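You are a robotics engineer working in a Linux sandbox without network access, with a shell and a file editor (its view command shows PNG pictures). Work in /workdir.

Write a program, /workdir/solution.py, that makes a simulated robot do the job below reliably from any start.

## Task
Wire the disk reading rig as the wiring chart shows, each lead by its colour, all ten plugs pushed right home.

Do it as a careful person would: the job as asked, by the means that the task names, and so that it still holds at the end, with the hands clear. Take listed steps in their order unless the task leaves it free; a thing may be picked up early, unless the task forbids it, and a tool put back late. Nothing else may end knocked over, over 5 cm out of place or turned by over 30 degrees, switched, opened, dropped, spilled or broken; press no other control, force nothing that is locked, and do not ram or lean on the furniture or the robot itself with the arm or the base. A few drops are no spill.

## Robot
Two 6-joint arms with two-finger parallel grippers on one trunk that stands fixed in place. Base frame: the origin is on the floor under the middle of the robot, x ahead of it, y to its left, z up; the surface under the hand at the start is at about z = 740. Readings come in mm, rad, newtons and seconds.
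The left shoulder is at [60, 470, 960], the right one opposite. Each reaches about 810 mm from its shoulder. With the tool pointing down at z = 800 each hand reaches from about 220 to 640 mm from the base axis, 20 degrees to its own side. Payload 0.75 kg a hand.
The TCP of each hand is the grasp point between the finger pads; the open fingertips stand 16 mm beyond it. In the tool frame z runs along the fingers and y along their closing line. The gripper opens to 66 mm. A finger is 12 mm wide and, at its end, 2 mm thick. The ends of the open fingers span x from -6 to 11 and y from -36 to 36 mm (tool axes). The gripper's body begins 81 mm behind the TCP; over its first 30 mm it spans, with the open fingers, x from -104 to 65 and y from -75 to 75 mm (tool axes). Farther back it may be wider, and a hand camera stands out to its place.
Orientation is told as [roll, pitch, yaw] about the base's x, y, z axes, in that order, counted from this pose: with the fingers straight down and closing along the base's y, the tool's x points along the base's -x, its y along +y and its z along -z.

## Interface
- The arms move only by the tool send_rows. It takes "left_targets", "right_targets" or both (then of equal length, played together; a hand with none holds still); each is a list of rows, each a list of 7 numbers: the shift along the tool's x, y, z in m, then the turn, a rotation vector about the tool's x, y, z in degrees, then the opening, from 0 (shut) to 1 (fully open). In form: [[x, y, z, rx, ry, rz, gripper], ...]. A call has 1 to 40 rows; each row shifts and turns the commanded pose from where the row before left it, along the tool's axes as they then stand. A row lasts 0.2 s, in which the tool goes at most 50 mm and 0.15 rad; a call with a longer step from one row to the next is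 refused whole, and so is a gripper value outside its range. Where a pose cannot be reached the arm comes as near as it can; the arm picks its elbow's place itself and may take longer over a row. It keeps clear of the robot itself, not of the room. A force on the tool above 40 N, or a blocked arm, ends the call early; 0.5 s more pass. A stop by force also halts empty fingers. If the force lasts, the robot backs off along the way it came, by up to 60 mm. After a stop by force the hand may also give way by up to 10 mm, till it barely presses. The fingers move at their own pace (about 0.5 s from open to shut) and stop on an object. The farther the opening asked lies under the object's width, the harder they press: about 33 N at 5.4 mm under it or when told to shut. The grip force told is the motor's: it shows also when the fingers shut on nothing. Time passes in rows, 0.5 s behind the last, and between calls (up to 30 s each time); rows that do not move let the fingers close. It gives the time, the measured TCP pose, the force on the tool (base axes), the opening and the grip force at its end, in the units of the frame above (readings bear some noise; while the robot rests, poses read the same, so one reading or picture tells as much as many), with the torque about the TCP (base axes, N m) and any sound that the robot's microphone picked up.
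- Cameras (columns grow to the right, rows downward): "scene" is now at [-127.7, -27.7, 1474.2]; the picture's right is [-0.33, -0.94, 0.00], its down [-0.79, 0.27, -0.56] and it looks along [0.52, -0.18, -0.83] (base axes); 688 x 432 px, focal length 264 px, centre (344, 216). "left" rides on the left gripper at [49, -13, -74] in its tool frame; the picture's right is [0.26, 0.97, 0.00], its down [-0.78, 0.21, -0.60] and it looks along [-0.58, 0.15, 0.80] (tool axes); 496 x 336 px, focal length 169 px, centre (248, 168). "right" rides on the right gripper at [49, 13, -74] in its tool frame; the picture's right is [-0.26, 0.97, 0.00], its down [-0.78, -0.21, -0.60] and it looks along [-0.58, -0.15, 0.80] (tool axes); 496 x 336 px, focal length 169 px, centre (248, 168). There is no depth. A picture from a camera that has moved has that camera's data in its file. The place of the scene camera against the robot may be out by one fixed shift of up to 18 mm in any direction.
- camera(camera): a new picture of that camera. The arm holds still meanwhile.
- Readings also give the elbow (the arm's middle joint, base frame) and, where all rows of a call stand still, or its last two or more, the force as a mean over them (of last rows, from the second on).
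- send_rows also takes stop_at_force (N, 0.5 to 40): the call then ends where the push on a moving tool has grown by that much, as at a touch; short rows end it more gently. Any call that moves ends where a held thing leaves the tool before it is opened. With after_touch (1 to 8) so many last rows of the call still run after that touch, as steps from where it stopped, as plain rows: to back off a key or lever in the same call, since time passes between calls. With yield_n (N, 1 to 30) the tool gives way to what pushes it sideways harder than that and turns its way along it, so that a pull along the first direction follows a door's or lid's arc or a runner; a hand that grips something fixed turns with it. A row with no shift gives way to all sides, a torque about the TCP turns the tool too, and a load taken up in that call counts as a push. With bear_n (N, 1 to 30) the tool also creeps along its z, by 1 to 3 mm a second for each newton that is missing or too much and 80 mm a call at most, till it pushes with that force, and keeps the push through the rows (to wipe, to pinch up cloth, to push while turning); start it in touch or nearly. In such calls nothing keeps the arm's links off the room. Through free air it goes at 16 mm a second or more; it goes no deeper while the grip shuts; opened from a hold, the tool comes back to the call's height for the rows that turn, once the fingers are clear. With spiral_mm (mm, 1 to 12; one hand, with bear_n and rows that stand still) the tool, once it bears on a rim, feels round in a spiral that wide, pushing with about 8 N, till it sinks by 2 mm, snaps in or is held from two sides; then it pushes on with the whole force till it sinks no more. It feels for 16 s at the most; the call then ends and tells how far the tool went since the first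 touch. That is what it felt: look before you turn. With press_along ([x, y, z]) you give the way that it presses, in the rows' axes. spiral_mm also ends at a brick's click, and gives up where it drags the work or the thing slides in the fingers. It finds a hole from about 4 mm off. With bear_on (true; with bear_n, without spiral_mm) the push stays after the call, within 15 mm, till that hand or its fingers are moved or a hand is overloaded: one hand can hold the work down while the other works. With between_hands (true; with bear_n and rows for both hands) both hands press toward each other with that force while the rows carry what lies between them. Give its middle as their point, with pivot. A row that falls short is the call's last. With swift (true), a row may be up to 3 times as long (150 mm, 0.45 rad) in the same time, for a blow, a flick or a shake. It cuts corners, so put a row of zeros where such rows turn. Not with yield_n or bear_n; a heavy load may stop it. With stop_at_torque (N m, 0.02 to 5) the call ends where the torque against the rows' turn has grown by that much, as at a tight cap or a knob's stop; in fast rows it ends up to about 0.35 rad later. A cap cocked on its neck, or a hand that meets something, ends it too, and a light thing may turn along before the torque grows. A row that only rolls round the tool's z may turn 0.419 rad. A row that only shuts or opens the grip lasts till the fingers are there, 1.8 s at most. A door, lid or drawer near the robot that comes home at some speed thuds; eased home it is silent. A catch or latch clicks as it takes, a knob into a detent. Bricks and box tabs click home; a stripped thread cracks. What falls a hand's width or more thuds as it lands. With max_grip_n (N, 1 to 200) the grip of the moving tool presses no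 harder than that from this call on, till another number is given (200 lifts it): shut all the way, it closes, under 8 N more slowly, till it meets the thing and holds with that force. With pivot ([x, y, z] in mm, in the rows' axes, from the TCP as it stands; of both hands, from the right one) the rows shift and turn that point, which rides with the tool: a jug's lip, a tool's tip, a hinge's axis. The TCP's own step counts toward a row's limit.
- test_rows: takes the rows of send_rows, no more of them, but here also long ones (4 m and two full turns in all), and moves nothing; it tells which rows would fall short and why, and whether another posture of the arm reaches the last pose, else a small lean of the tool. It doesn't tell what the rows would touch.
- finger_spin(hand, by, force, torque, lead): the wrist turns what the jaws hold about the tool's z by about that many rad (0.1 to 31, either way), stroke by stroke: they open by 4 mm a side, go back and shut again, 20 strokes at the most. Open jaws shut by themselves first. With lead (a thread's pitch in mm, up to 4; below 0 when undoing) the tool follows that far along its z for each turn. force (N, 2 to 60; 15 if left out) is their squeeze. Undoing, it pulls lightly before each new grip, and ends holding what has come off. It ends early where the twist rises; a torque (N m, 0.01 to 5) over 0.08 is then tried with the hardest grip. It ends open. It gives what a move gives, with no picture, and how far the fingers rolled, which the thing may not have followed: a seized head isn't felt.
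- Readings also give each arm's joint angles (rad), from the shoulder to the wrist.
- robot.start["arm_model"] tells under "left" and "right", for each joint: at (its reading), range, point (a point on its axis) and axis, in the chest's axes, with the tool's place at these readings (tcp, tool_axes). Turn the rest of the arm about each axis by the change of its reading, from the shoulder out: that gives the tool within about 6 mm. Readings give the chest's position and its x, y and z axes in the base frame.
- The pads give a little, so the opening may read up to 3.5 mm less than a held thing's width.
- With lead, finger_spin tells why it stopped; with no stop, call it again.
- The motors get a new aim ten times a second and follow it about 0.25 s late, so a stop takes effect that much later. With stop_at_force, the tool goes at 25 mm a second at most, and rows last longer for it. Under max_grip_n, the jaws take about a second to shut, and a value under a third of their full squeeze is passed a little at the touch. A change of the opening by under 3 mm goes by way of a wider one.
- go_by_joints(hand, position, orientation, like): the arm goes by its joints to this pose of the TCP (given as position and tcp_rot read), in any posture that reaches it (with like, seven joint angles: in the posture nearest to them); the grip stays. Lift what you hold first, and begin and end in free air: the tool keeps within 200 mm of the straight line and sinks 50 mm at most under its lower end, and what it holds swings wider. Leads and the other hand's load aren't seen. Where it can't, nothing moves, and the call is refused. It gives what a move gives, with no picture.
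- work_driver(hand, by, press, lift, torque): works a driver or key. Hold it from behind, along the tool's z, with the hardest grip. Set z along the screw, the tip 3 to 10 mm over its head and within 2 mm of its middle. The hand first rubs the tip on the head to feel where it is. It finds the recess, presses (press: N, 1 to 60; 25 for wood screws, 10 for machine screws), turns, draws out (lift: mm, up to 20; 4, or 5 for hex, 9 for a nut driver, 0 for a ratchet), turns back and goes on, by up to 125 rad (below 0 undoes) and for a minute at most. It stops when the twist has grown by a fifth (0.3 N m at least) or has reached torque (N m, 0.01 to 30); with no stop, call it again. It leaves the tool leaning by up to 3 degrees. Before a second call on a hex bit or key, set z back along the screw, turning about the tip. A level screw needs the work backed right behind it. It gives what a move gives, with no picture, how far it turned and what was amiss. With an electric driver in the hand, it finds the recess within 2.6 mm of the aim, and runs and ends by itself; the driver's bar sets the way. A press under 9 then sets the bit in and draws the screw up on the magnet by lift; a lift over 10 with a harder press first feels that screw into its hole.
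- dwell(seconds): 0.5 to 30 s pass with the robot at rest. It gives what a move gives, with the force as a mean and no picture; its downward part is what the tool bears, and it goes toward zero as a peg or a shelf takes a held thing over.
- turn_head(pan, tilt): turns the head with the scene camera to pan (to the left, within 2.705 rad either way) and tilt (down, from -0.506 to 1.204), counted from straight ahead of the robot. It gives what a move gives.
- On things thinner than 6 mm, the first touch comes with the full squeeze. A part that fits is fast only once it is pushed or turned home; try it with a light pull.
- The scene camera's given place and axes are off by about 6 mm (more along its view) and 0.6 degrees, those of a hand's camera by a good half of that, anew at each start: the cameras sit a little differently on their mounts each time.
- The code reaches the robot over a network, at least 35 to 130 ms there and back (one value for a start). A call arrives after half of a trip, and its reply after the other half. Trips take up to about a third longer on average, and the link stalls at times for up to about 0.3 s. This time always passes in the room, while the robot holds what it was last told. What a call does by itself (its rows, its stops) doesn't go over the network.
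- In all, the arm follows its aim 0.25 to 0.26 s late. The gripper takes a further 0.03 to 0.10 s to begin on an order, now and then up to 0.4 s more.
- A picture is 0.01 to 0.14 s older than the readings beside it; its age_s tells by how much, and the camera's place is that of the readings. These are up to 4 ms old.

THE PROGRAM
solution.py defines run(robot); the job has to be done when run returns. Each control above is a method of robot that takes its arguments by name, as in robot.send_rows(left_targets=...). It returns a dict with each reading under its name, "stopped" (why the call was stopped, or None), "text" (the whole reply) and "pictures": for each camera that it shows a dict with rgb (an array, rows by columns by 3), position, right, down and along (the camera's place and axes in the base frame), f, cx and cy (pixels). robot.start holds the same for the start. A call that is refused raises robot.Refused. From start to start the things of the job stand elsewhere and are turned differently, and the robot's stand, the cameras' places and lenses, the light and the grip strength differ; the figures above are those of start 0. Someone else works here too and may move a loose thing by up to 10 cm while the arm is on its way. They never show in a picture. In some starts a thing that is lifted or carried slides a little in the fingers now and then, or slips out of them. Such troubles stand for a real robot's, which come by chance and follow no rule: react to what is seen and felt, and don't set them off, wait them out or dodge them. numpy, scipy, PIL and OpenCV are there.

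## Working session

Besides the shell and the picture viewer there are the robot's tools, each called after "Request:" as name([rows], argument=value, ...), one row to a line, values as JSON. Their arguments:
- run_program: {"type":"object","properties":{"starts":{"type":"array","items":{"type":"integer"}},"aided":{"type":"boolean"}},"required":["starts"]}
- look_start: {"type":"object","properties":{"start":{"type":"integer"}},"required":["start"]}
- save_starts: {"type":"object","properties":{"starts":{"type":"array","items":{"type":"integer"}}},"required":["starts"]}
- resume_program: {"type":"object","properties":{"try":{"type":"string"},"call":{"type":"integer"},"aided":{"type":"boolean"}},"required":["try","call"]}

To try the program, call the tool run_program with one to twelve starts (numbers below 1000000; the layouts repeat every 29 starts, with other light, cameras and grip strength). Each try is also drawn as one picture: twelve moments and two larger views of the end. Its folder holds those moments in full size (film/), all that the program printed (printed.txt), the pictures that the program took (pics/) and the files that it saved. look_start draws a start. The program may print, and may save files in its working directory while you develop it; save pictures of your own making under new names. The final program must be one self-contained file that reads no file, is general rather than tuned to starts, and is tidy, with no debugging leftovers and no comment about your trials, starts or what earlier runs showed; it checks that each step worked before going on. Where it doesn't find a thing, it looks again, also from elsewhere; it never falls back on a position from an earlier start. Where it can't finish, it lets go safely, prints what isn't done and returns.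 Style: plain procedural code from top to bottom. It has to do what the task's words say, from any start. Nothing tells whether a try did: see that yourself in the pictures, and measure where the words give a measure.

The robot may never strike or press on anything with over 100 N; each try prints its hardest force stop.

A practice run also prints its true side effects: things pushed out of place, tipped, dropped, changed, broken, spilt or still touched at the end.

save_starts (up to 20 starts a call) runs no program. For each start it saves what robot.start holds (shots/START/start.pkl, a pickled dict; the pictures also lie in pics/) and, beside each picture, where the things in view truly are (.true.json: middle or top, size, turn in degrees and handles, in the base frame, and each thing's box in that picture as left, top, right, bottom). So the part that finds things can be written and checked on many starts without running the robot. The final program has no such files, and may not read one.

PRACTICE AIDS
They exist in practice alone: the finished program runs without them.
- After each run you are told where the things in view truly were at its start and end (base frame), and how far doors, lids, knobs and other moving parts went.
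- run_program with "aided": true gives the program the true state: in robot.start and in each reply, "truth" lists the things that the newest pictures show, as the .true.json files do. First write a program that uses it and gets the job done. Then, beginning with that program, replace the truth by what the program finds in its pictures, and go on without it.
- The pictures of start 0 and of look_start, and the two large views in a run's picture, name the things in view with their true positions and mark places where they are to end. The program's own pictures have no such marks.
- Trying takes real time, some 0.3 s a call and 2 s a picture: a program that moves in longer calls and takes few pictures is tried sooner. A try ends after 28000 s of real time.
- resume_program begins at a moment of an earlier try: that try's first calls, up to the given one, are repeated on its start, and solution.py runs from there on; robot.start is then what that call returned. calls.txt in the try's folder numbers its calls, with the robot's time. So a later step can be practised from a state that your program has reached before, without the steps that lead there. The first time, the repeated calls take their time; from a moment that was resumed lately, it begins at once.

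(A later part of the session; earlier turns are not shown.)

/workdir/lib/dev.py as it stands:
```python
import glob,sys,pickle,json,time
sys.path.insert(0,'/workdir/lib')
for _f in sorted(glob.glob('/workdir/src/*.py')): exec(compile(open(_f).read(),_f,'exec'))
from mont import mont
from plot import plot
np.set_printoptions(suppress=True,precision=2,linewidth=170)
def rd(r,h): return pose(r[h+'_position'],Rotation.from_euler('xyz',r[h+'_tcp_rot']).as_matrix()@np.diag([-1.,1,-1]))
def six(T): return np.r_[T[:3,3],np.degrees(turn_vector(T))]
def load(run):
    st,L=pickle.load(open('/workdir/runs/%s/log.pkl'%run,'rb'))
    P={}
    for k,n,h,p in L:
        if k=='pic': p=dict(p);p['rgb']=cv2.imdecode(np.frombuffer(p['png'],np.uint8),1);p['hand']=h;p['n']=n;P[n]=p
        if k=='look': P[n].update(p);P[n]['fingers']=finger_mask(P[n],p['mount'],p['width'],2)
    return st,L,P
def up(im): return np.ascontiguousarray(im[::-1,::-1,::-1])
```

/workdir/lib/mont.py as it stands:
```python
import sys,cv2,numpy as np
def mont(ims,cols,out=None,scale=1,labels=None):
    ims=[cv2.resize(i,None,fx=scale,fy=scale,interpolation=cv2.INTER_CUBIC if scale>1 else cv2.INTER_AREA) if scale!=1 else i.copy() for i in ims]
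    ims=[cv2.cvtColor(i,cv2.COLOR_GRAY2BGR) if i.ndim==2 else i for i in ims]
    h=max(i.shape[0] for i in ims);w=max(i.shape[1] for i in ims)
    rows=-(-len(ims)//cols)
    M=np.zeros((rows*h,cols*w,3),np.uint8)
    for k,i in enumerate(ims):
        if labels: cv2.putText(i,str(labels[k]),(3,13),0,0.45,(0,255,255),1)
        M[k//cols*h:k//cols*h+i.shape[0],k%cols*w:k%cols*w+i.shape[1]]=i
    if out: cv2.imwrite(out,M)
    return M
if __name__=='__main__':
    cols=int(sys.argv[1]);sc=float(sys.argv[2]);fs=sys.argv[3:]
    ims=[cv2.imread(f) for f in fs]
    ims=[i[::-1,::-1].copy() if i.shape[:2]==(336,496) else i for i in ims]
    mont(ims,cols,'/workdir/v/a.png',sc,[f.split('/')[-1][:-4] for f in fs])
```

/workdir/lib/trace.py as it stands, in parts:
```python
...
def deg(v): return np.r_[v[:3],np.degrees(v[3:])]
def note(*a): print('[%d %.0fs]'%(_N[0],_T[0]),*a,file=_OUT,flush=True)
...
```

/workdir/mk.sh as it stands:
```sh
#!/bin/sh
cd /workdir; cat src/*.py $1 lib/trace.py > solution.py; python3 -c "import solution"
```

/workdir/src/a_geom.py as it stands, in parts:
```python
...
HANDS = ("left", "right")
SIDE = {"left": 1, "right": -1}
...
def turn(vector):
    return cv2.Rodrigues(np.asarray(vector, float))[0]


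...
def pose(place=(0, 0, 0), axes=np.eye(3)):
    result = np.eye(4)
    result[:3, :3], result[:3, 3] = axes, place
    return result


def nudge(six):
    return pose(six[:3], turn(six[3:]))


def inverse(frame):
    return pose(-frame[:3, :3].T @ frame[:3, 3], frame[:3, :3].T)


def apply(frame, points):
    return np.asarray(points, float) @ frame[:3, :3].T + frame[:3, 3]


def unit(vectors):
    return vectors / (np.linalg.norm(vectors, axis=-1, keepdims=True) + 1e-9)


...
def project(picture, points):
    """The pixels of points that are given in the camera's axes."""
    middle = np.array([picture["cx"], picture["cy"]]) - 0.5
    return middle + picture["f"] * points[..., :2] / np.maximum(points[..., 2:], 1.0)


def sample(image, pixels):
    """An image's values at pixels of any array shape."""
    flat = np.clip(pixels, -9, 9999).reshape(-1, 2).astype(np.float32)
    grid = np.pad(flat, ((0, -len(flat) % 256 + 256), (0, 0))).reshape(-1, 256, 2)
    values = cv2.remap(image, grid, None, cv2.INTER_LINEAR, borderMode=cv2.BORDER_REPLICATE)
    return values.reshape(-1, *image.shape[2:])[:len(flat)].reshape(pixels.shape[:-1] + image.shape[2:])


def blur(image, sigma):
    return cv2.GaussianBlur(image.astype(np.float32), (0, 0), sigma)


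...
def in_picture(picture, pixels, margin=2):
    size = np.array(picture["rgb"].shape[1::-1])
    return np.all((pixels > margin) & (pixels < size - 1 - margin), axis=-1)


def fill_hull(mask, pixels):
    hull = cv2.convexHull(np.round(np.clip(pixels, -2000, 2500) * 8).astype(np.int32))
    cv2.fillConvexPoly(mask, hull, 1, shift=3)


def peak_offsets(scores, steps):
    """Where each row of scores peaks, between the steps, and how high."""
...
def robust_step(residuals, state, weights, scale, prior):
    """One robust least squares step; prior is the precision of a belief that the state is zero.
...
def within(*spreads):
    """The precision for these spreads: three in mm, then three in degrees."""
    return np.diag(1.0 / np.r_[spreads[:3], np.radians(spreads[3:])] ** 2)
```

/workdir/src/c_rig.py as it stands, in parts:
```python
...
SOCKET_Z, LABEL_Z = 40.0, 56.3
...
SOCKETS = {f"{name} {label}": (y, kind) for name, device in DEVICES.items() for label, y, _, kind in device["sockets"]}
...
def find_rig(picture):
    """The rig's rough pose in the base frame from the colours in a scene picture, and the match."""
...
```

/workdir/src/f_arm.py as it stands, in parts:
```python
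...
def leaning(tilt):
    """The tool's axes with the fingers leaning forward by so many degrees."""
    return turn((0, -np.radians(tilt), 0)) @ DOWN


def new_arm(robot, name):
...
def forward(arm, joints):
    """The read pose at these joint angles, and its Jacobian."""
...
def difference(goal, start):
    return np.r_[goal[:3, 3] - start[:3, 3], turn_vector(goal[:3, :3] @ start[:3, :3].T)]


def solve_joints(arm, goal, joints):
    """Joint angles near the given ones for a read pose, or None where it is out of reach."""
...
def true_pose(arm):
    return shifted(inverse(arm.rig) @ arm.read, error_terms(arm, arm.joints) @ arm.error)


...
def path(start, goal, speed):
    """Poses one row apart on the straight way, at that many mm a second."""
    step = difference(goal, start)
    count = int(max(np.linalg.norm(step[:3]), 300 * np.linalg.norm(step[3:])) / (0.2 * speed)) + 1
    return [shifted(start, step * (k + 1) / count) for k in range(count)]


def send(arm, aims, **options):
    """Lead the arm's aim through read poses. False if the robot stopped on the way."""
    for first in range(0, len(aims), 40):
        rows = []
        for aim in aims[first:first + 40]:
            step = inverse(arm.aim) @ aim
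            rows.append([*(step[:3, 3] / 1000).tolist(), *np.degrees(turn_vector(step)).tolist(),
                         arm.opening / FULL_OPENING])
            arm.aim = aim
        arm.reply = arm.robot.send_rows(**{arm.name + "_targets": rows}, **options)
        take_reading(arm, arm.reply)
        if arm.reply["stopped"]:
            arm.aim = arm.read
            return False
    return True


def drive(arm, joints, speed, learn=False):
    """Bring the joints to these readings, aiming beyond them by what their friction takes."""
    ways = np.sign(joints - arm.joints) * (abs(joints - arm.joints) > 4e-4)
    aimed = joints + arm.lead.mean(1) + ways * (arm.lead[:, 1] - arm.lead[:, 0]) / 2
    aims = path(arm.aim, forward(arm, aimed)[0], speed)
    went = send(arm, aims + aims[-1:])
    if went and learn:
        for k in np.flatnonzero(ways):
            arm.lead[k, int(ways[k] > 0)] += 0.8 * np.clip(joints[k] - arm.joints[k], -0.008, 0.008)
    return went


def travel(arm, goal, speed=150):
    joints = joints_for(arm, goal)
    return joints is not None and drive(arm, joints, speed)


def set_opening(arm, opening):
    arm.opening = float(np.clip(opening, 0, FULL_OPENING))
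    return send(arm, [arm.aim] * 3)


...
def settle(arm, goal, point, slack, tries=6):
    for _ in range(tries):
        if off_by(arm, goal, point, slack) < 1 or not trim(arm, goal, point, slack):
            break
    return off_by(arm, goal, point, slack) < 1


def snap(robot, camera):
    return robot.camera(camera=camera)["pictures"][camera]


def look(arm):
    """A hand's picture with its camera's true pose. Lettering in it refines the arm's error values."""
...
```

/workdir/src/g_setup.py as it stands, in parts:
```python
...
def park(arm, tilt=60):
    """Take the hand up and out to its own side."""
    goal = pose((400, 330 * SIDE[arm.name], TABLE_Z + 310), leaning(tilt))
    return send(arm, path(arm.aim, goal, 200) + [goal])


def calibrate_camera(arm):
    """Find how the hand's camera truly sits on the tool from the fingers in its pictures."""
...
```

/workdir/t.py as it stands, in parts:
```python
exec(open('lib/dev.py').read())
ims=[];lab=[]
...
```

View /workdir/v/a.png

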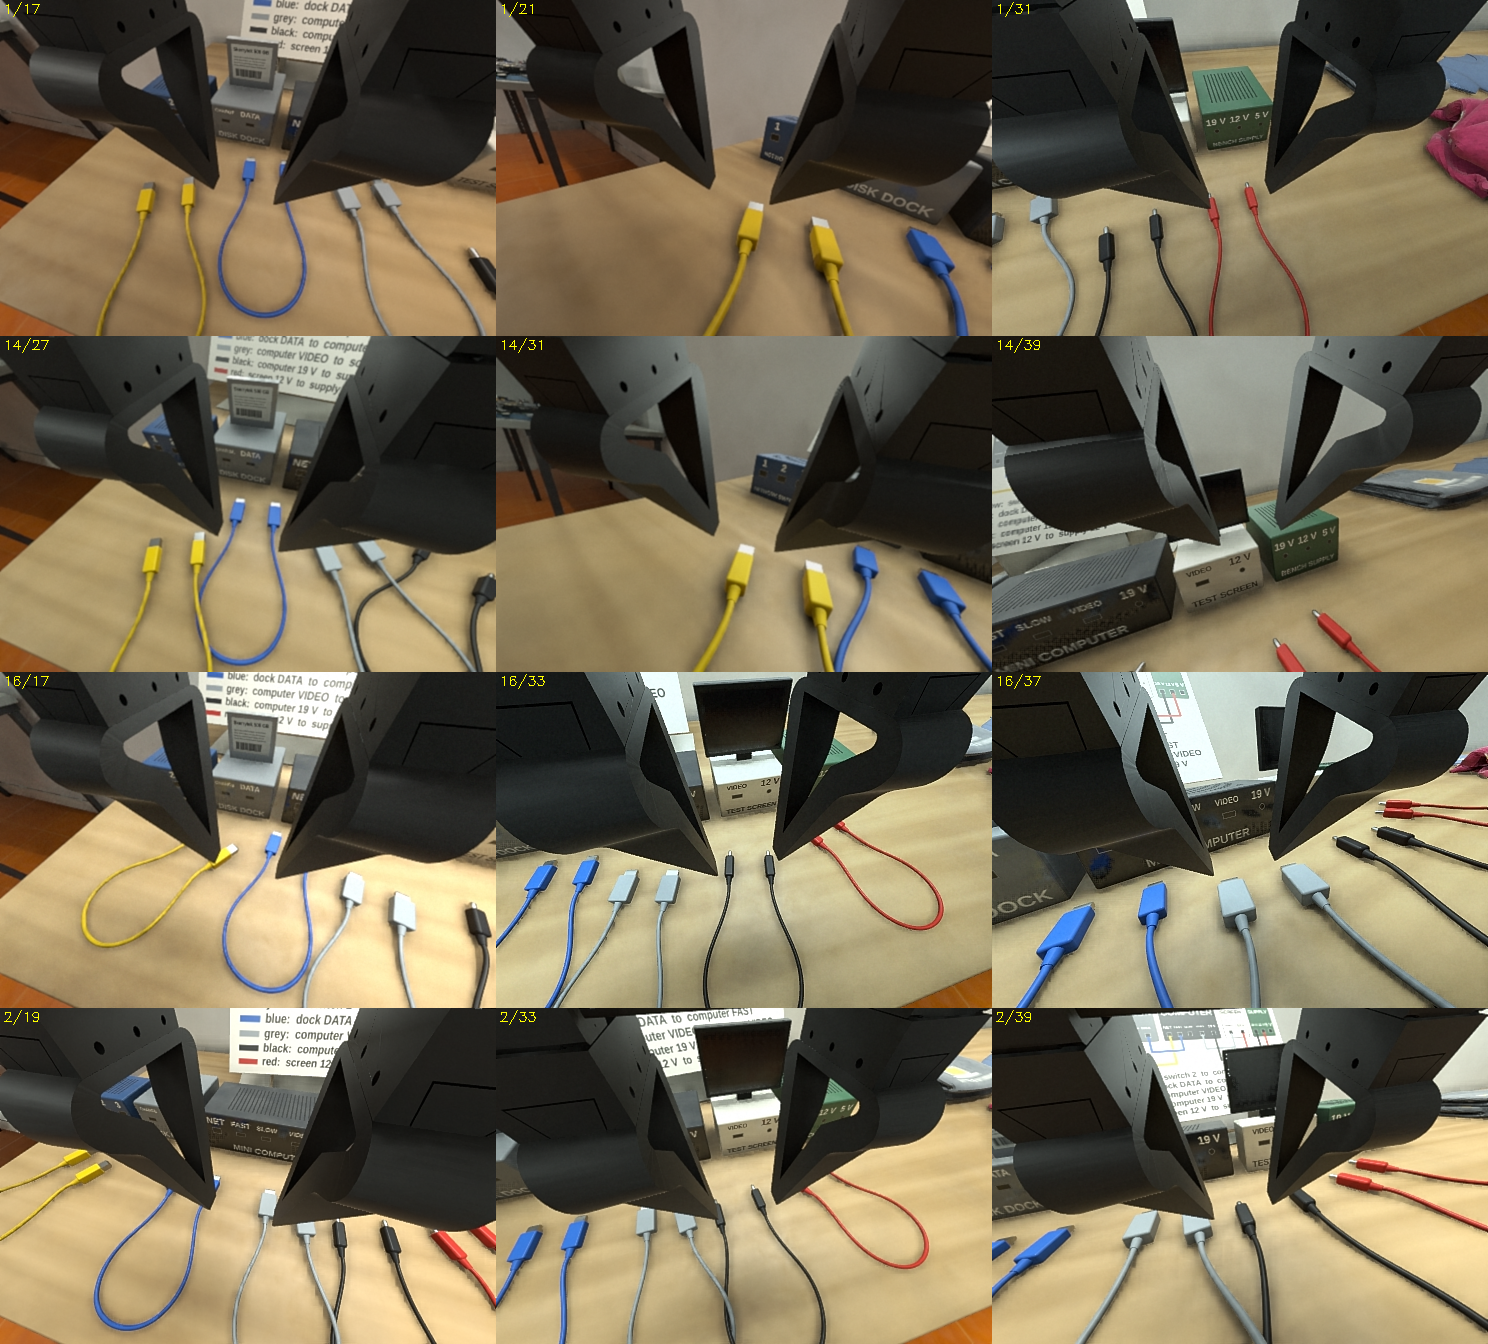

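View /workdir/runs/006_start1/film.png

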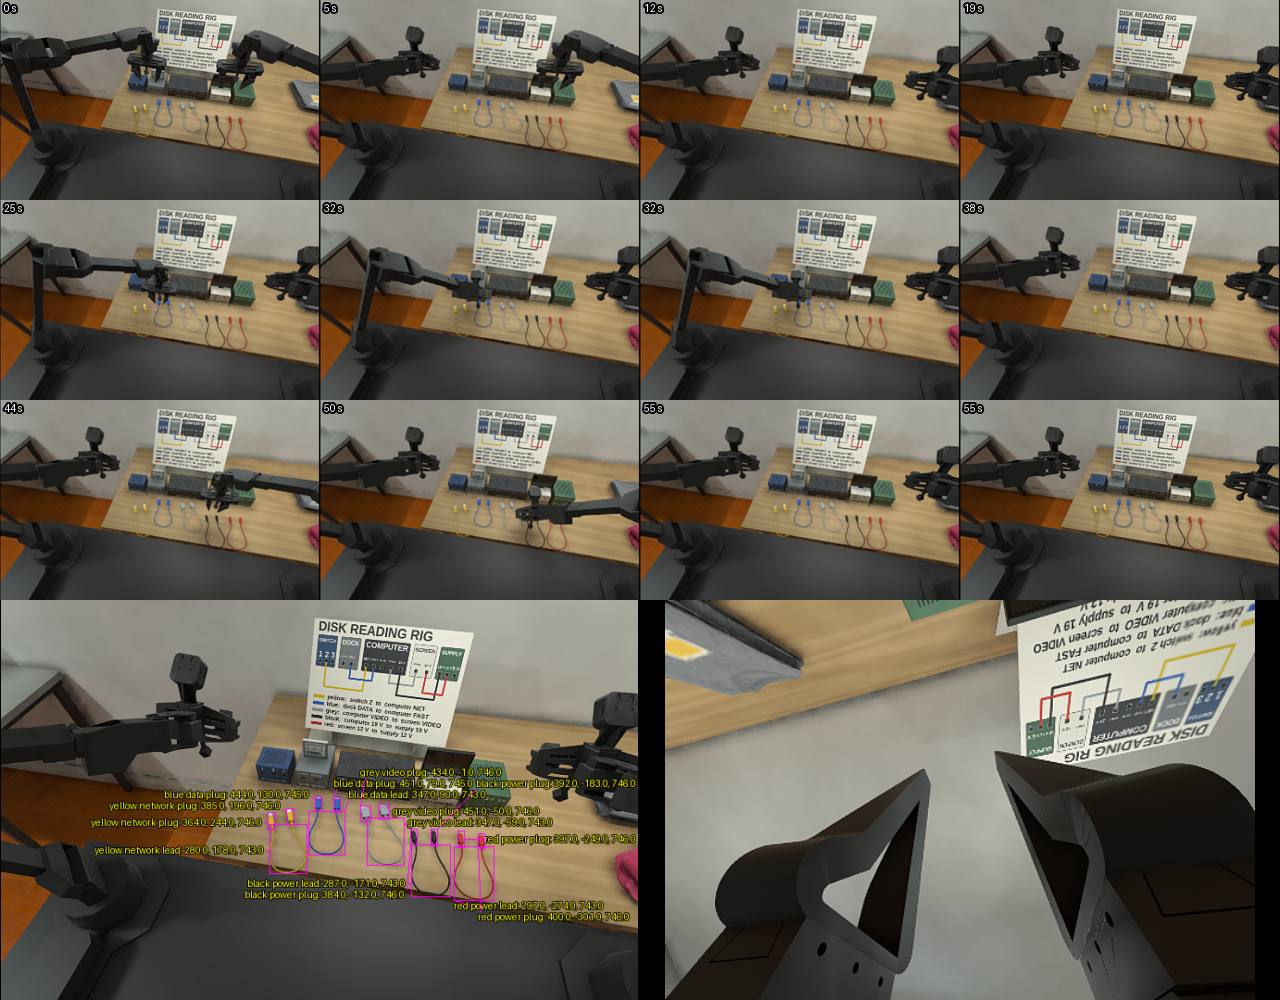

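```bash
cd /workdir; cat > src/d_plug.py <<'E'
# ---------------------------------------------------------------- plugs in a picture
# A plug's frame: the origin is where the metal tip leaves the body, x runs along the tip and z up.

PLUGS = {  # the body's length, width and height, its corners' radius and the tip's length
    "yellow": (30.3, 14.0, 13.0, 2.3, 12.5),
    "blue": (31.7, 16.7, 10.3, 2.0, 9.5),
    "grey": (32.5, 20.5, 12.3, 2.1, 8.5),
    "black": (29.6, 11.8, 11.8, 3.0, 10.5),
    "red": (29.6, 11.8, 11.8, 3.0, 10.5),
}
CORNERS = np.array([(x, y, z) for x in (-1, 1) for y in (-1, 1) for z in (-1, 1)])
OCTANT = unit(np.array([(x, y, 3 - x - y) for x in range(4) for y in range(4 - x)], float))
RING = np.array([(0, np.cos(a), np.sin(a)) for a in np.arange(16) * np.pi / 8])


def cone(x0, radius0, x1, radius1):
    return np.r_[RING * radius0 + [x0, 0, 0], RING * radius1 + [x1, 0, 0]]


def plug_parts(colour):
    """Points whose hulls are the body, the boot and the start of the cable."""
    length, width, height, radius, _ = PLUGS[colour]
    body = CORNERS[:, None] * (np.array([length, width, height]) / 2 - radius + radius * OCTANT)
    return [body.reshape(-1, 3) - [length / 2, 0, 0], cone(-length, 3.9, -length - 13, 2.3),
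            cone(-length - 13, 2, -length - 24, 2)]


def on_level(picture, pixels, height):
    """Where the lines of sight through these pixels come down to that height."""
    camera = picture["camera"]
    flat = (pixels + 0.5 - np.array([picture["cx"], picture["cy"]])) / picture["f"]
    rays = flat @ camera[:3, :2].T + camera[:3, 2]
    return camera[:3, 3] + rays * (height - camera[2, 3]) / np.minimum(rays[..., 2:], -1e-3)


def likeness(picture, colour):
    """From 0 to 1 for each pixel, how like the lead's colour it is. The table serves as white card."""
    if "tones" not in picture:
        logs = np.log(blur(picture["rgb"], 0.6) + 10)
        spots = on_level(picture, np.indices(logs.shape[:2])[::-1].transpose(1, 2, 0), 0)
        table = (abs(spots[..., 0] + 130) < 120) & (abs(spots[..., 1]) < 350) & (picture["fingers"] == 0)
        wood = np.median(logs[table], axis=0) if table.sum() > 500 else np.log([200, 170, 120])
        picture["tones"] = (logs - wood).astype(np.float32)
    r, g, b = np.moveaxis(picture["tones"], -1, 0)
    tests = {
        "yellow": [(g - b - 0.3) / 0.5, (0.6 - r + g) / 0.3],
        "blue": [(b - r - 0.85) / 0.4],
        "grey": [(b - r - 0.12) / 0.2, (1.05 - b + r) / 0.25, (g + 1.0) / 0.3, (0.15 - r + g) / 0.1],
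        "black": [(-r - 0.6) / 0.4, (-b - 0.2) / 0.3, (0.5 - r + g) / 0.2, (0.5 - g + b) / 0.2],
        "red": [(r - g - 0.25) / 0.4],
    }
    return np.clip(np.min(tests[colour], axis=0), 0, 1)


def outline_points(picture, plug, parts):
    """Points of the plug, in its own frame, that lie on its outline, and their normals in the picture."""
    pixels = [project(picture, apply(inverse(picture["camera"]) @ plug, part)).astype(np.float32) for part in parts]
    hulls = [cv2.convexHull(p, returnPoints=False)[:, 0] for p in pixels]
    found = []
    for own, other in ((0, 1), (1, 0)):
        loop = np.r_[hulls[own], hulls[own][0]]
        sides = np.diff(pixels[own][loop], axis=0)
        run = np.r_[0, np.cumsum(np.linalg.norm(sides, axis=1))]
        for at in np.arange(0, run[-1], max(1.0, run[-1] / 110)):
            k = np.searchsorted(run, at, "right") - 1
            share = (at - run[k]) / (run[k + 1] - run[k])
            point = parts[own][loop[k]] * (1 - share) + parts[own][loop[k + 1]] * share
            pixel = (pixels[own][loop[k]] + share * sides[k]).tolist()
            covered = cv2.pointPolygonTest(pixels[other][hulls[other]], pixel, True) > -1.5
            if not covered and point[0] > parts[1][:, 0].min() + 1:
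                found.append([*point, sides[k, 1], -sides[k, 0], 0.4 if own else 1])
    found = np.reshape(found, (-1, 6))
    return found[:, :3], unit(found[:, 3:5]), found[:, 5]


def fit_plug(picture, colour, plug, prior, reaches=(4, 2.5, 2)):
    """Fit a plug's outline to the picture, from a pose near it, with the prior in the plug's axes.

    Gives the pose, the share of the outline that is in view and the share of that which fits.
    """
    parts, like, image = plug_parts(colour), likeness(picture, colour), blur(picture["rgb"], 0.6)
    to_camera, hidden = inverse(picture["camera"]), picture["fingers"].astype(np.float32)
    middle = pose((-PLUGS[colour][0] / 2, 0, 0))
    state = np.zeros(6)

    def placed(s):
        return plug @ middle @ nudge(s) @ inverse(middle)

    for reach in reaches:
        points, normals, worth = outline_points(picture, placed(state), parts)
        pixels = project(picture, apply(to_camera @ placed(state), points))
        seen = in_picture(picture, pixels, 3) & (sample(hidden, pixels) == 0)
        if seen.sum() < 8:
            return plug, 0.0, 0.0
        steps = np.arange(-reach, reach + 0.1, 0.5)
        across = normals[:, None]
        line = pixels[:, None] + steps[:, None] * across
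        change = np.linalg.norm(sample(image, line + 0.7 * across) - sample(image, line - 0.7 * across), axis=-1)
        border = sample(like, line - 2.2 * across) - sample(like, line + 2.2 * across)
        offsets, heights = peak_offsets(change * np.clip(border / 0.35, 0, 1), steps)
        weights = np.clip(heights / 15, 0, 1) * seen
        state, _ = robust_step(
            lambda s: ((project(picture, apply(to_camera @ placed(s), points)) - pixels) * normals).sum(1) - offsets,
            state, weights * worth / 8, max(0.3, reach / 7), prior)
    fits = (abs(offsets) < 1.2) & (weights > 0.4)
    return placed(state), np.average(seen, weights=worth), np.average(fits, weights=worth * seen)


def lying_plugs(picture, colour, reach=330):
    """The plugs of a colour that lie on the table in view: (pose, quality) pairs, the best first."""
    length, width, height, _, tip = PLUGS[colour]
    camera, cell, half = picture["camera"], 1.5, 40
    ticks = np.arange(-reach, reach, cell)
    ground = np.stack(np.meshgrid(ticks + camera[0, 3], ticks + camera[1, 3], height / 2), -1)[:, :, 0]
    pixels = project(picture, apply(inverse(camera), ground))
    seen = in_picture(picture, pixels) & (sample(picture["fingers"], pixels) == 0) & (ground[..., 0] < -3)
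    seen &= apply(inverse(camera), ground)[..., 2] > 20
    like = sample(likeness(picture, colour), pixels) * seen
    votes = np.pad((2 * like - 1) * seen, 2 * half).astype(np.float32)
    thick = blur(like, 4 / cell)
    thick[np.linalg.norm(ground - camera[:3, 3], axis=-1) > 3.5 * camera[2, 3]] = 0
    parts = [part + [length / 2, 0, 0] for part in plug_parts(colour)]
    metal = CORNERS * [tip / 2, width / 2 - 2, 2.5] + [(length + tip) / 2, 0, 0]
    found = []
    for _ in range(14):
        row, column = np.unravel_index(thick.argmax(), thick.shape)
        if thick[row, column] < 0.55:
            break
        cv2.circle(thick, (int(column), int(row)), int(16 / cell), 0, -1)
        around = votes[row + half - 8:row + 3 * half + 9, column + half - 8:column + 3 * half + 9]
        best = (0.0, None)
        for yaw in np.radians(np.arange(0, 360, 8)):
            there = pose(ground[row, column], turn((0, 0, yaw)))
            masks = np.zeros((4, 2 * half + 1, 2 * half + 1), np.uint8)
            for mask, part in zip(masks, parts + [metal]):
                rays = apply(there, part) - camera[:3, 3]
                spots = camera[:3, 3] + rays * (height / 2 - camera[2, 3]) / rays[:, 2:]
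                fill_hull(mask, (spots - there[:3, 3])[:, :2] / cell + half)
            tail = (masks[1] | masks[2]) > masks[0]
            rim = cv2.dilate(masks.max(0), np.ones((7, 7), np.uint8)) > masks[:4 if colour == "grey" else 3].max(0)
            stamp = 0.4 * masks[0] / masks[0].sum() + 0.15 * tail / max(tail.sum(), 1) - 0.45 * rim / rim.sum()
            _, score, _, at = cv2.minMaxLoc(cv2.matchTemplate(around, stamp.astype(np.float32), cv2.TM_CCORR))
            if score > best[0]:
                best = (score, pose((*(np.array(at) - 8) * cell, 0)) @ there @ pose((length / 2, 0, 0)))
        if best[0] > 0.4:
            plug, in_view, fitting = fit_plug(picture, colour, best[1], within(4, 4, 0.3, 1, 1, 8))
            found.append((plug, min(1, in_view / 0.8) * fitting * best[0]))
    kept = []
    for plug, quality in sorted(found, key=lambda pair: -pair[1]):
        middles = [apply(p, (-length / 2, 0, 0)) for p in [plug] + [other for other, _ in kept]]
        if quality > 0.2 and all(np.linalg.norm(m - middles[0]) > 11 for m in middles[1:]):
            kept.append((plug, quality))
    return kept


E
cat > tp.py <<'E'
exec(open('lib/dev.py').read())
runs=sys.argv[1:]
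TP=[];FP=[];ims=[];lab=[]
for r in runs:
    st,L,P=load(r);P={n:p for n,p in P.items() if 'camera' in p}
    tr=[t for t in json.load(open('shots/%s/pics/000_scene.true.json'%r.split('start')[1]))['things'] if 'plug' in t['name']]
    D=[];t0=time.time()
    for n,p in P.items():
        for c in PLUGS:
            for T,q in lying_plugs(p,c):
                m=apply(T,((PLUGS[c][4]-PLUGS[c][0])/2,0,0))+p['rig'][:3,3]
                t=min([t for t in tr if t['name'].startswith(c)],key=lambda t:np.linalg.norm(t['centre']-m))
                D.append((n,c,q,*(m-t['centre'])[:2],(six(T)[5]-t['yaw']-90+180)%360-180,T))
    off=np.median([d[3:5] for d in D],axis=0);print(r,off,len(D),'%.2f s per call'%((time.time()-t0)/len(P)/5))
    for n,c,q,x,y,a,T in D:
        e=np.array([x,y])-off;dist=np.linalg.norm(T[:3,3]-P[n]['camera'][:3,3])
        if np.linalg.norm(e)<7 and abs(a)<12: TP.append((q,*e,a,dist,list(PLUGS).index(c)))
        else:
            FP.append(q);print('  FP',n,c,'%.2f'%q,e,round(a),round(dist))
            im=P[n]['rgb'].copy()
            for u in project(P[n],apply(inverse(P[n]['camera'])@T,outline_points(P[n],T,plug_parts(c))[0])): cv2.circle(im,tuple(np.round(u).astype(int).tolist()),0,(255,0,255))
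            if q>.3: ims.append(up(im));lab.append('%s %d %s %.2f'%(r,n,c,q))
TP=np.array(TP);print(len(TP),'q pct',np.percentile(TP[:,0],[2,10,25,50,75]))
for k,c in enumerate(PLUGS):
    s=TP[(TP[:,5]==k)&(TP[:,0]>.4)];print(c,(TP[:,5]==k).sum(),len(s),'q',np.median(s[:,0]).round(2),'mean',s[:,1:4].mean(0),'sd',s[:,1:4].std(0))
if ims: mont(ims[:9],3,'v/a.png',labels=lab)
E
python3 tp.py 006_start1 006_start2 006_start5 006_start8 006_start14 006_start16
```

```text
006_start1 [ 6.7  -9.09] 74 0.31 s per call
  FP 13 black 0.45 [ 46.85 528.84] -125 310
  FP 13 black 0.38 [ 84.26 607.85] 51 402
  FP 13 black 0.22 [ 61.07 553.46] 44 350
  FP 15 black 0.48 [ 51.04 604.65] -127 342
  FP 15 black 0.35 [ 80.06 661.23] 52 412
  FP 15 black 0.28 [ 63.45 622.58] -114 360
  FP 15 black 0.22 [-67.64 671.57] 79 386
  FP 17 black 0.41 [ 61.23 528.75] -125 381
  FP 21 black 0.25 [-33.27 586.81] -116 273
  FP 23 black 0.33 [ 87.31 528.67] -130 316
  FP 25 yellow 0.48 [-1.38  4.74] 14 307
  FP 25 blue 0.40 [-10.14  -0.86] -176 205
006_start2 [19.3  -6.06] 63 0.30 s per call
  FP 13 black 0.49 [ 57.87 526.34] -117 317
  FP 13 black 0.23 [ 74.18 554.12] 51 360
  FP 15 blue 0.34 [-8.78 -0.85] 179 282
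  FP 15 grey 0.32 [-8.62 -1.71] 179 337
  FP 15 black 0.29 [-79.13 589.86] -95 317
  FP 15 black 0.27 [-79.15 645.82] 88 378
  FP 33 grey 0.20 [-8.76 -2.  ] 1 235
  FP 35 blue 0.45 [-9.32  0.3 ] 180 248
  FP 35 grey 0.23 [-12.73  -0.28] -2 231
  FP 35 black 0.32 [-17.13  -1.76] -179 276
006_start5 [12.14 -2.16] 67 0.30 s per call
  FP 13 black 0.36 [ 48.16 539.3 ] -101 317
  FP 13 black 0.35 [ 81.   612.54] 73 402
  FP 15 black 0.25 [-83.57 655.76] 99 379
  FP 21 black 0.28 [  7.66 577.95] 84 309
  FP 21 black 0.25 [-60.26 594.1 ] 95 315
  FP 21 black 0.25 [-60.13 571.77] 98 294
  FP 21 black 0.25 [-60.11 614.03] 99 334
006_start8 [12.39 -9.35] 57 0.25 s per call
  FP 13 black 0.46 [ 67.76 493.36] -130 312
  FP 13 black 0.36 [101.86 569.01] 46 400
  FP 21 black 0.41 [ -2.19 492.21] -136 187
  FP 21 black 0.29 [ 22.92 539.06] -136 234
  FP 23 black 0.24 [ 78.29 490.36] -144 292
  FP 35 blue 0.43 [-9.79  0.16] -179 264
006_start14 [ 3.33 -0.93] 47 0.29 s per call
  FP 23 black 0.34 [ -6.35 486.19] -76 306
  FP 23 black 0.31 [ -0.59 499.54] -89 317
  FP 23 black 0.29 [ 31.88 569.77] 98 400
  FP 25 black 0.28 [-119.3   568.77] -59 314
  FP 25 black 0.23 [-117.71  604.92] 122 358
  FP 33 black 0.37 [ 28.97 485.87] -70 303
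006_start16 [-0.58  7.74] 69 0.29 s per call
  FP 13 black 0.30 [ 23.63 549.25] -109 317
  FP 15 blue 0.41 [-9.81  1.42] 179 273
  FP 15 black 0.29 [ 28.94 611.48] -104 342
  FP 15 black 0.20 [-87.61 682.29] 102 389
  FP 17 black 0.23 [ 30.16 529.77] -167 382
  FP 19 yellow 0.20 [-17.55  15.28] 158 340
330 q pct [0.28 0.4  0.51 0.6  0.67]
yellow 60 48 q 0.64 mean [-0.62  0.55 -0.12] sd [0.65 0.81 0.9 ]
blue 53 48 q 0.59 mean [-0.26 -0.14 -0.01] sd [0.5  0.73 0.73]
grey 84 74 q 0.58 mean [ 1.13  0.03 -0.08] sd [2.16 1.23 1.82]
black 74 68 q 0.61 mean [ 0.22 -0.25  0.09] sd [0.45 0.74 0.7 ]
red 59 57 q 0.69 mean [ 0.16 -0.46  0.51] sd [0.47 0.78 0.57]
```

```bash
cd /workdir; cat >> lib/dev.py <<'E'
def crop(p,T,c,size=80,k=3,img=None,extra=()):
    u=np.round(project(p,apply(inverse(p['camera'])@T,(-16,0,0))))
    im=cv2.resize(cv2.getRectSubPix(p['rgb'] if img is None else img,(size+1,size+1),tuple(map(float,u))),None,fx=k,fy=k,interpolation=cv2.INTER_CUBIC)
    for TT,col in [(T,(255,0,255))]+[(e,(0,255,0)) for e in extra]:
        for q in project(p,apply(inverse(p['camera'])@TT,np.r_[outline_points(p,TT,plug_parts(c))[0][::2],[(PLUGS[c][4],0,0)]])): cv2.circle(im,tuple(map(int,(q-u+size/2+.5)*k)),0,col,-1)
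    return up(im)
E
cat > t.py <<'E'
exec(open('lib/dev.py').read())
ims=[];lab=[]
for r in '1 2 5 8 14 16'.split():
    st,L,P=load('006_start'+r);k=0
    for n,p in list(P.items())[::-1]:
        if 'camera' not in p: continue
        for T,q in lying_plugs(p,'grey'):
            if np.linalg.norm(T[:3,3]-p['camera'][:3,3])<230 and k<3:
                k+=1;ims+=[crop(p,T,'grey'),crop(p,T,'grey',img=np.dstack([(likeness(p,'grey')*255).astype('u1')]*3))];lab+=['%s/%d %.2f'%(r,n,q),'']
mont(ims,6,'v/a.png',labels=lab)
E
python3 t.py
```

```text
(no output)
```

View /workdir/v/a.png

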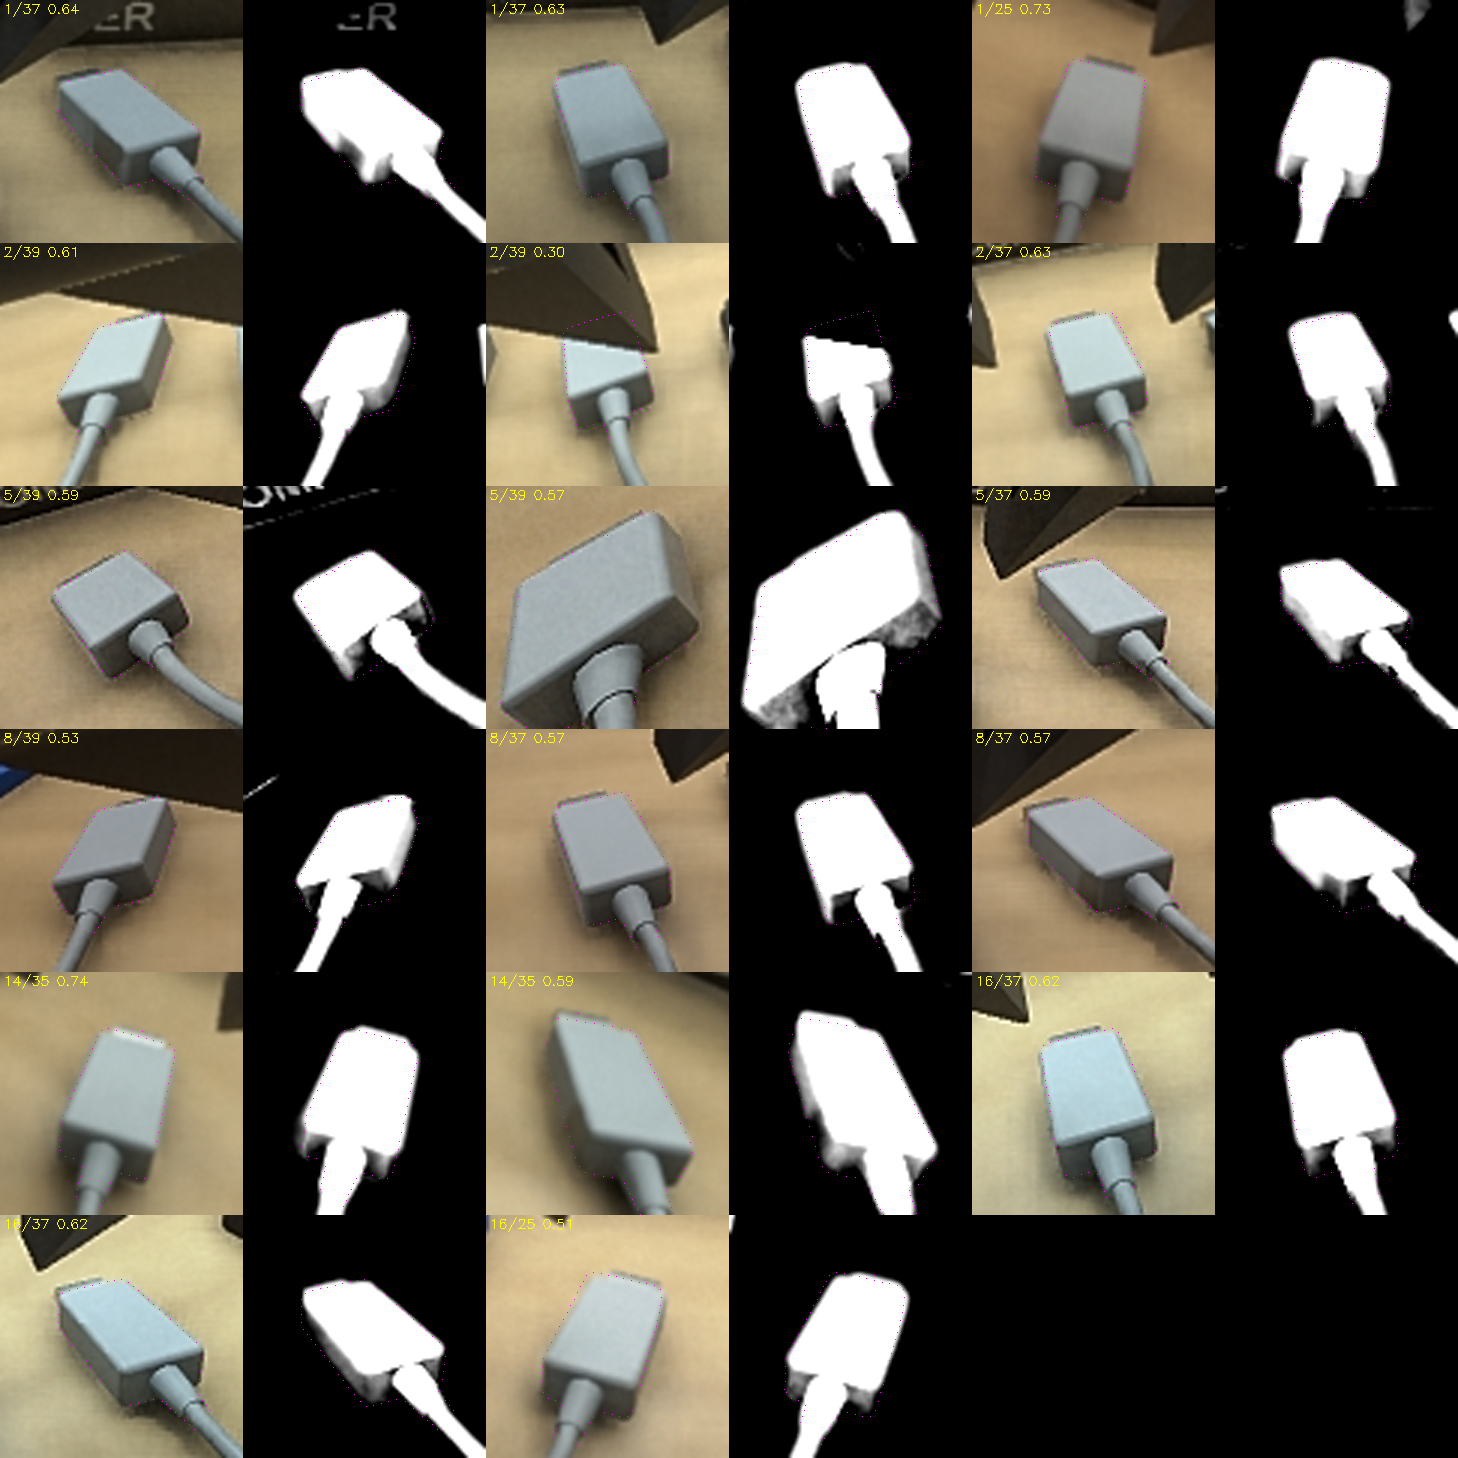

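```bash
cd /workdir; python3 - <<'E'
import re
s=open('src/f_arm.py').read()
s=s.replace('''        if arm.reply["stopped"]:
''','''        if arm.reply["stopped"] or "out of reach" in arm.reply["text"]:
''')
s=s.replace('''def send(arm, aims''','''def joint_path(arm, joints, speed):
    """Read poses one row apart: the tool goes straight, and turns as evenly moving joints turn it."""
    start = solve_joints(arm, arm.aim, arm.joints)
    start = arm.joints if start is None else start
    straight = path(arm.aim, forward(arm, joints)[0], speed)
    count = max(len(straight), int(abs(joints - start).max() / 0.12) + 1)
    way = straight[-1][:3, 3] - arm.aim[:3, 3]
    return [pose(arm.aim[:3, 3] + share * way, forward(arm, start + share * (joints - start))[0][:3, :3])
            for share in np.arange(1, count + 1) / count]


def send(arm, aims''')
s=s.replace("aims = path(arm.aim, forward(arm, aimed)[0], speed)","aims = joint_path(arm, aimed, speed)")
open('src/f_arm.py','w').write(s)
E
cat > e.py <<'E'
def grip_pose(colour,tilt):
    return pose((-12,0,4.0-PLUGS[colour][2]/2),leaning(tilt))@pose((0,0,-16))
def tru(robot,colour): note('   TRUTH',[(t['centre'],t['yaw'],t.get('tilt'),{k:v for k,v in t.items() if k not in('name','centre','yaw','tilt','size','box')}) for t in robot.truth if 'plug' in t['name'] and colour in t['name']])
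def run(robot):
    arms={h:new_arm(robot,h) for h in HANDS}
    for a in arms.values(): note('share',calibrate_camera(a),six(a.mount))
    rig,sc=find_rig(snap(robot,'scene'));note('rig',six(rig),sc)
    for h,jobs in (('left',[('yellow',240,'switch 2',20),('blue',120,'dock DATA',30)]),('right',[('red',-250,'supply 12 V',20),('grey',-10,'screen VIDEO',30)])):
        a=arms[h];a.rig=pose(rig[:3,3]);s=SIDE[h];a.opening=66
        travel(a,pose((-100,200*s,150),leaning(35)),200);look(a)
        for colour,y,socket,tilt in jobs:
            a.opening=66
            travel(a,pose((-115,y,120),leaning(0)),200);p=look(a)
            f=[x for x in lying_plugs(p,colour) if x[1]>.45];note(colour,[(six(T),round(q,2)) for T,q in f])
            if not f: continue
            plug=max(f,key=lambda x:x[0][1,3]*s)[0];G=grip_pose(colour,tilt)
            a.opening=PLUGS[colour][1]+18
            for z in (30,8,0):
                travel(a,pose((0,0,z))@plug@G,150 if z>20 else 60);p=look(a)
                plug,v,q=fit_plug(p,colour,plug,within(4,4,.3,1,1,8));note('plug',six(plug),v,q,'off',deg(difference(true_pose(a),plug@G)))
            note('settle',settle(a,plug@G,(0,0,16),(2,1,.8,1.5,2,2)),deg(difference(true_pose(a),plug@G)))
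            set_opening(a,0);note('width',a.width,a.reply[h+'_grip_force'])
            def held(T):
                p=look(a);T,v,q=fit_plug(p,colour,true_pose(a)@T,within(2,2,2,3,4,3));T=inverse(true_pose(a))@T
                note('held',six(G@T),round(v,2),round(q,2),'w',a.width,'F',a.force,'plug',six(true_pose(a)@T));tru(robot,colour);return T
            T=held(inverse(true_pose(a))@plug)
            travel(a,pose((0,0,40))@plug@G,80);T=held(T)
            tip=PLUGS[colour][4];home=pose((0,SOCKETS[socket][0],SOCKET_Z))
            travel(a,pose((-tip-25,0,2))@home@inverse(T),120);T=held(T)
            travel(a,pose((-tip-5,0,0))@home@inverse(T),60);T=held(T)
            note('settle',settle(a,pose((-tip-3,0,0))@home@inverse(T),apply(T,(tip,0,0)),(1.5,.4,.4,1.5,1.5,1.5)));T=held(T)
            for k in range(8):
                go=pose((3,0,0))@a.aim
                if not send(a,path(a.aim,go,15)+[go]): break
                T=held(T)
                if abs(a.force[0])>28: break
            set_opening(a,PLUGS[colour][1]+14);look(a);tru(robot,colour)
            travel(a,pose((-15,0,50))@home@G,60);look(a);tru(robot,colour)
        travel(a,pose((-150,200*s,170),leaning(30)),200);park(a)
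E
./mk.sh e.py
```

```text
(no output)
```

Request:
run_program(starts=[1], aided=true)

```text
start 1: the program ran to its end; ended at 184 s after 196 calls; force stops 0; side effects: none; picture: runs/007_start1/film.png
truly, at the start (base frame, mm): yellow network lead middle [280.0, 178.0, 743.0]; yellow network plug middle [364.0, 244.0, 746.0], turned -66.0 degrees; yellow network plug middle [385.0, 196.0, 746.0], turned -66.0 degrees; blue data lead middle [347.0, 90.0, 743.0]; blue data plug middle [444.0, 130.0, 745.0], turned -82.0 degrees; blue data plug middle [451.0, 79.0, 745.0], turned -82.0 degrees; grey video lead middle [347.0, -59.0, 743.0]; grey video plug middle [434.0, -1.0, 746.0], turned -71.0 degrees; grey video plug middle [451.0, -50.0, 746.0], turned -71.0 degrees; black power lead middle [287.0, -171.0, 743.0]; black power plug middle [384.0, -132.0, 746.0], turned -79.0 degrees; black power plug middle [392.0, -183.0, 746.0], turned -84.0 degrees; red power lead middle [297.0, -274.0, 743.0]; red power plug middle [397.0, -249.0, 746.0], turned -87.0 degrees; red power plug middle [400.0, -301.0, 746.0], turned -93.0 degrees; wiring chart middle [753.0, 1.0, 906.0], turned -92.0 degrees
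truly, at the end (base frame, mm): yellow network lead middle [346.0, 271.0, 743.0]; yellow network plug middle [474.0, 256.0, 746.0], turned -104.0 degrees; yellow network plug middle [400.0, 189.0, 746.0], turned -119.0 degrees; blue data lead middle [363.0, 113.0, 743.0]; blue data plug middle [475.0, 133.0, 745.0], turned -91.0 degrees; blue data plug middle [452.0, 79.0, 745.0], turned -87.0 degrees; grey video lead middle [369.0, -116.0, 753.0]; grey video plug middle [436.0, -3.0, 746.0], turned -51.0 degrees; grey video plug middle [486.0, -168.0, 780.0], turned -90.0 degrees; black power lead middle [287.0, -171.0, 743.0]; black power plug middle [384.0, -132.0, 746.0], turned -79.0 degrees; black power plug middle [392.0, -183.0, 746.0], turned -84.0 degrees; red power lead middle [357.0, -314.0, 754.0]; red power plug middle [412.0, -241.0, 746.0], turned -64.0 degrees; red power plug middle [486.0, -312.0, 781.0], turned -90.0 degrees
```

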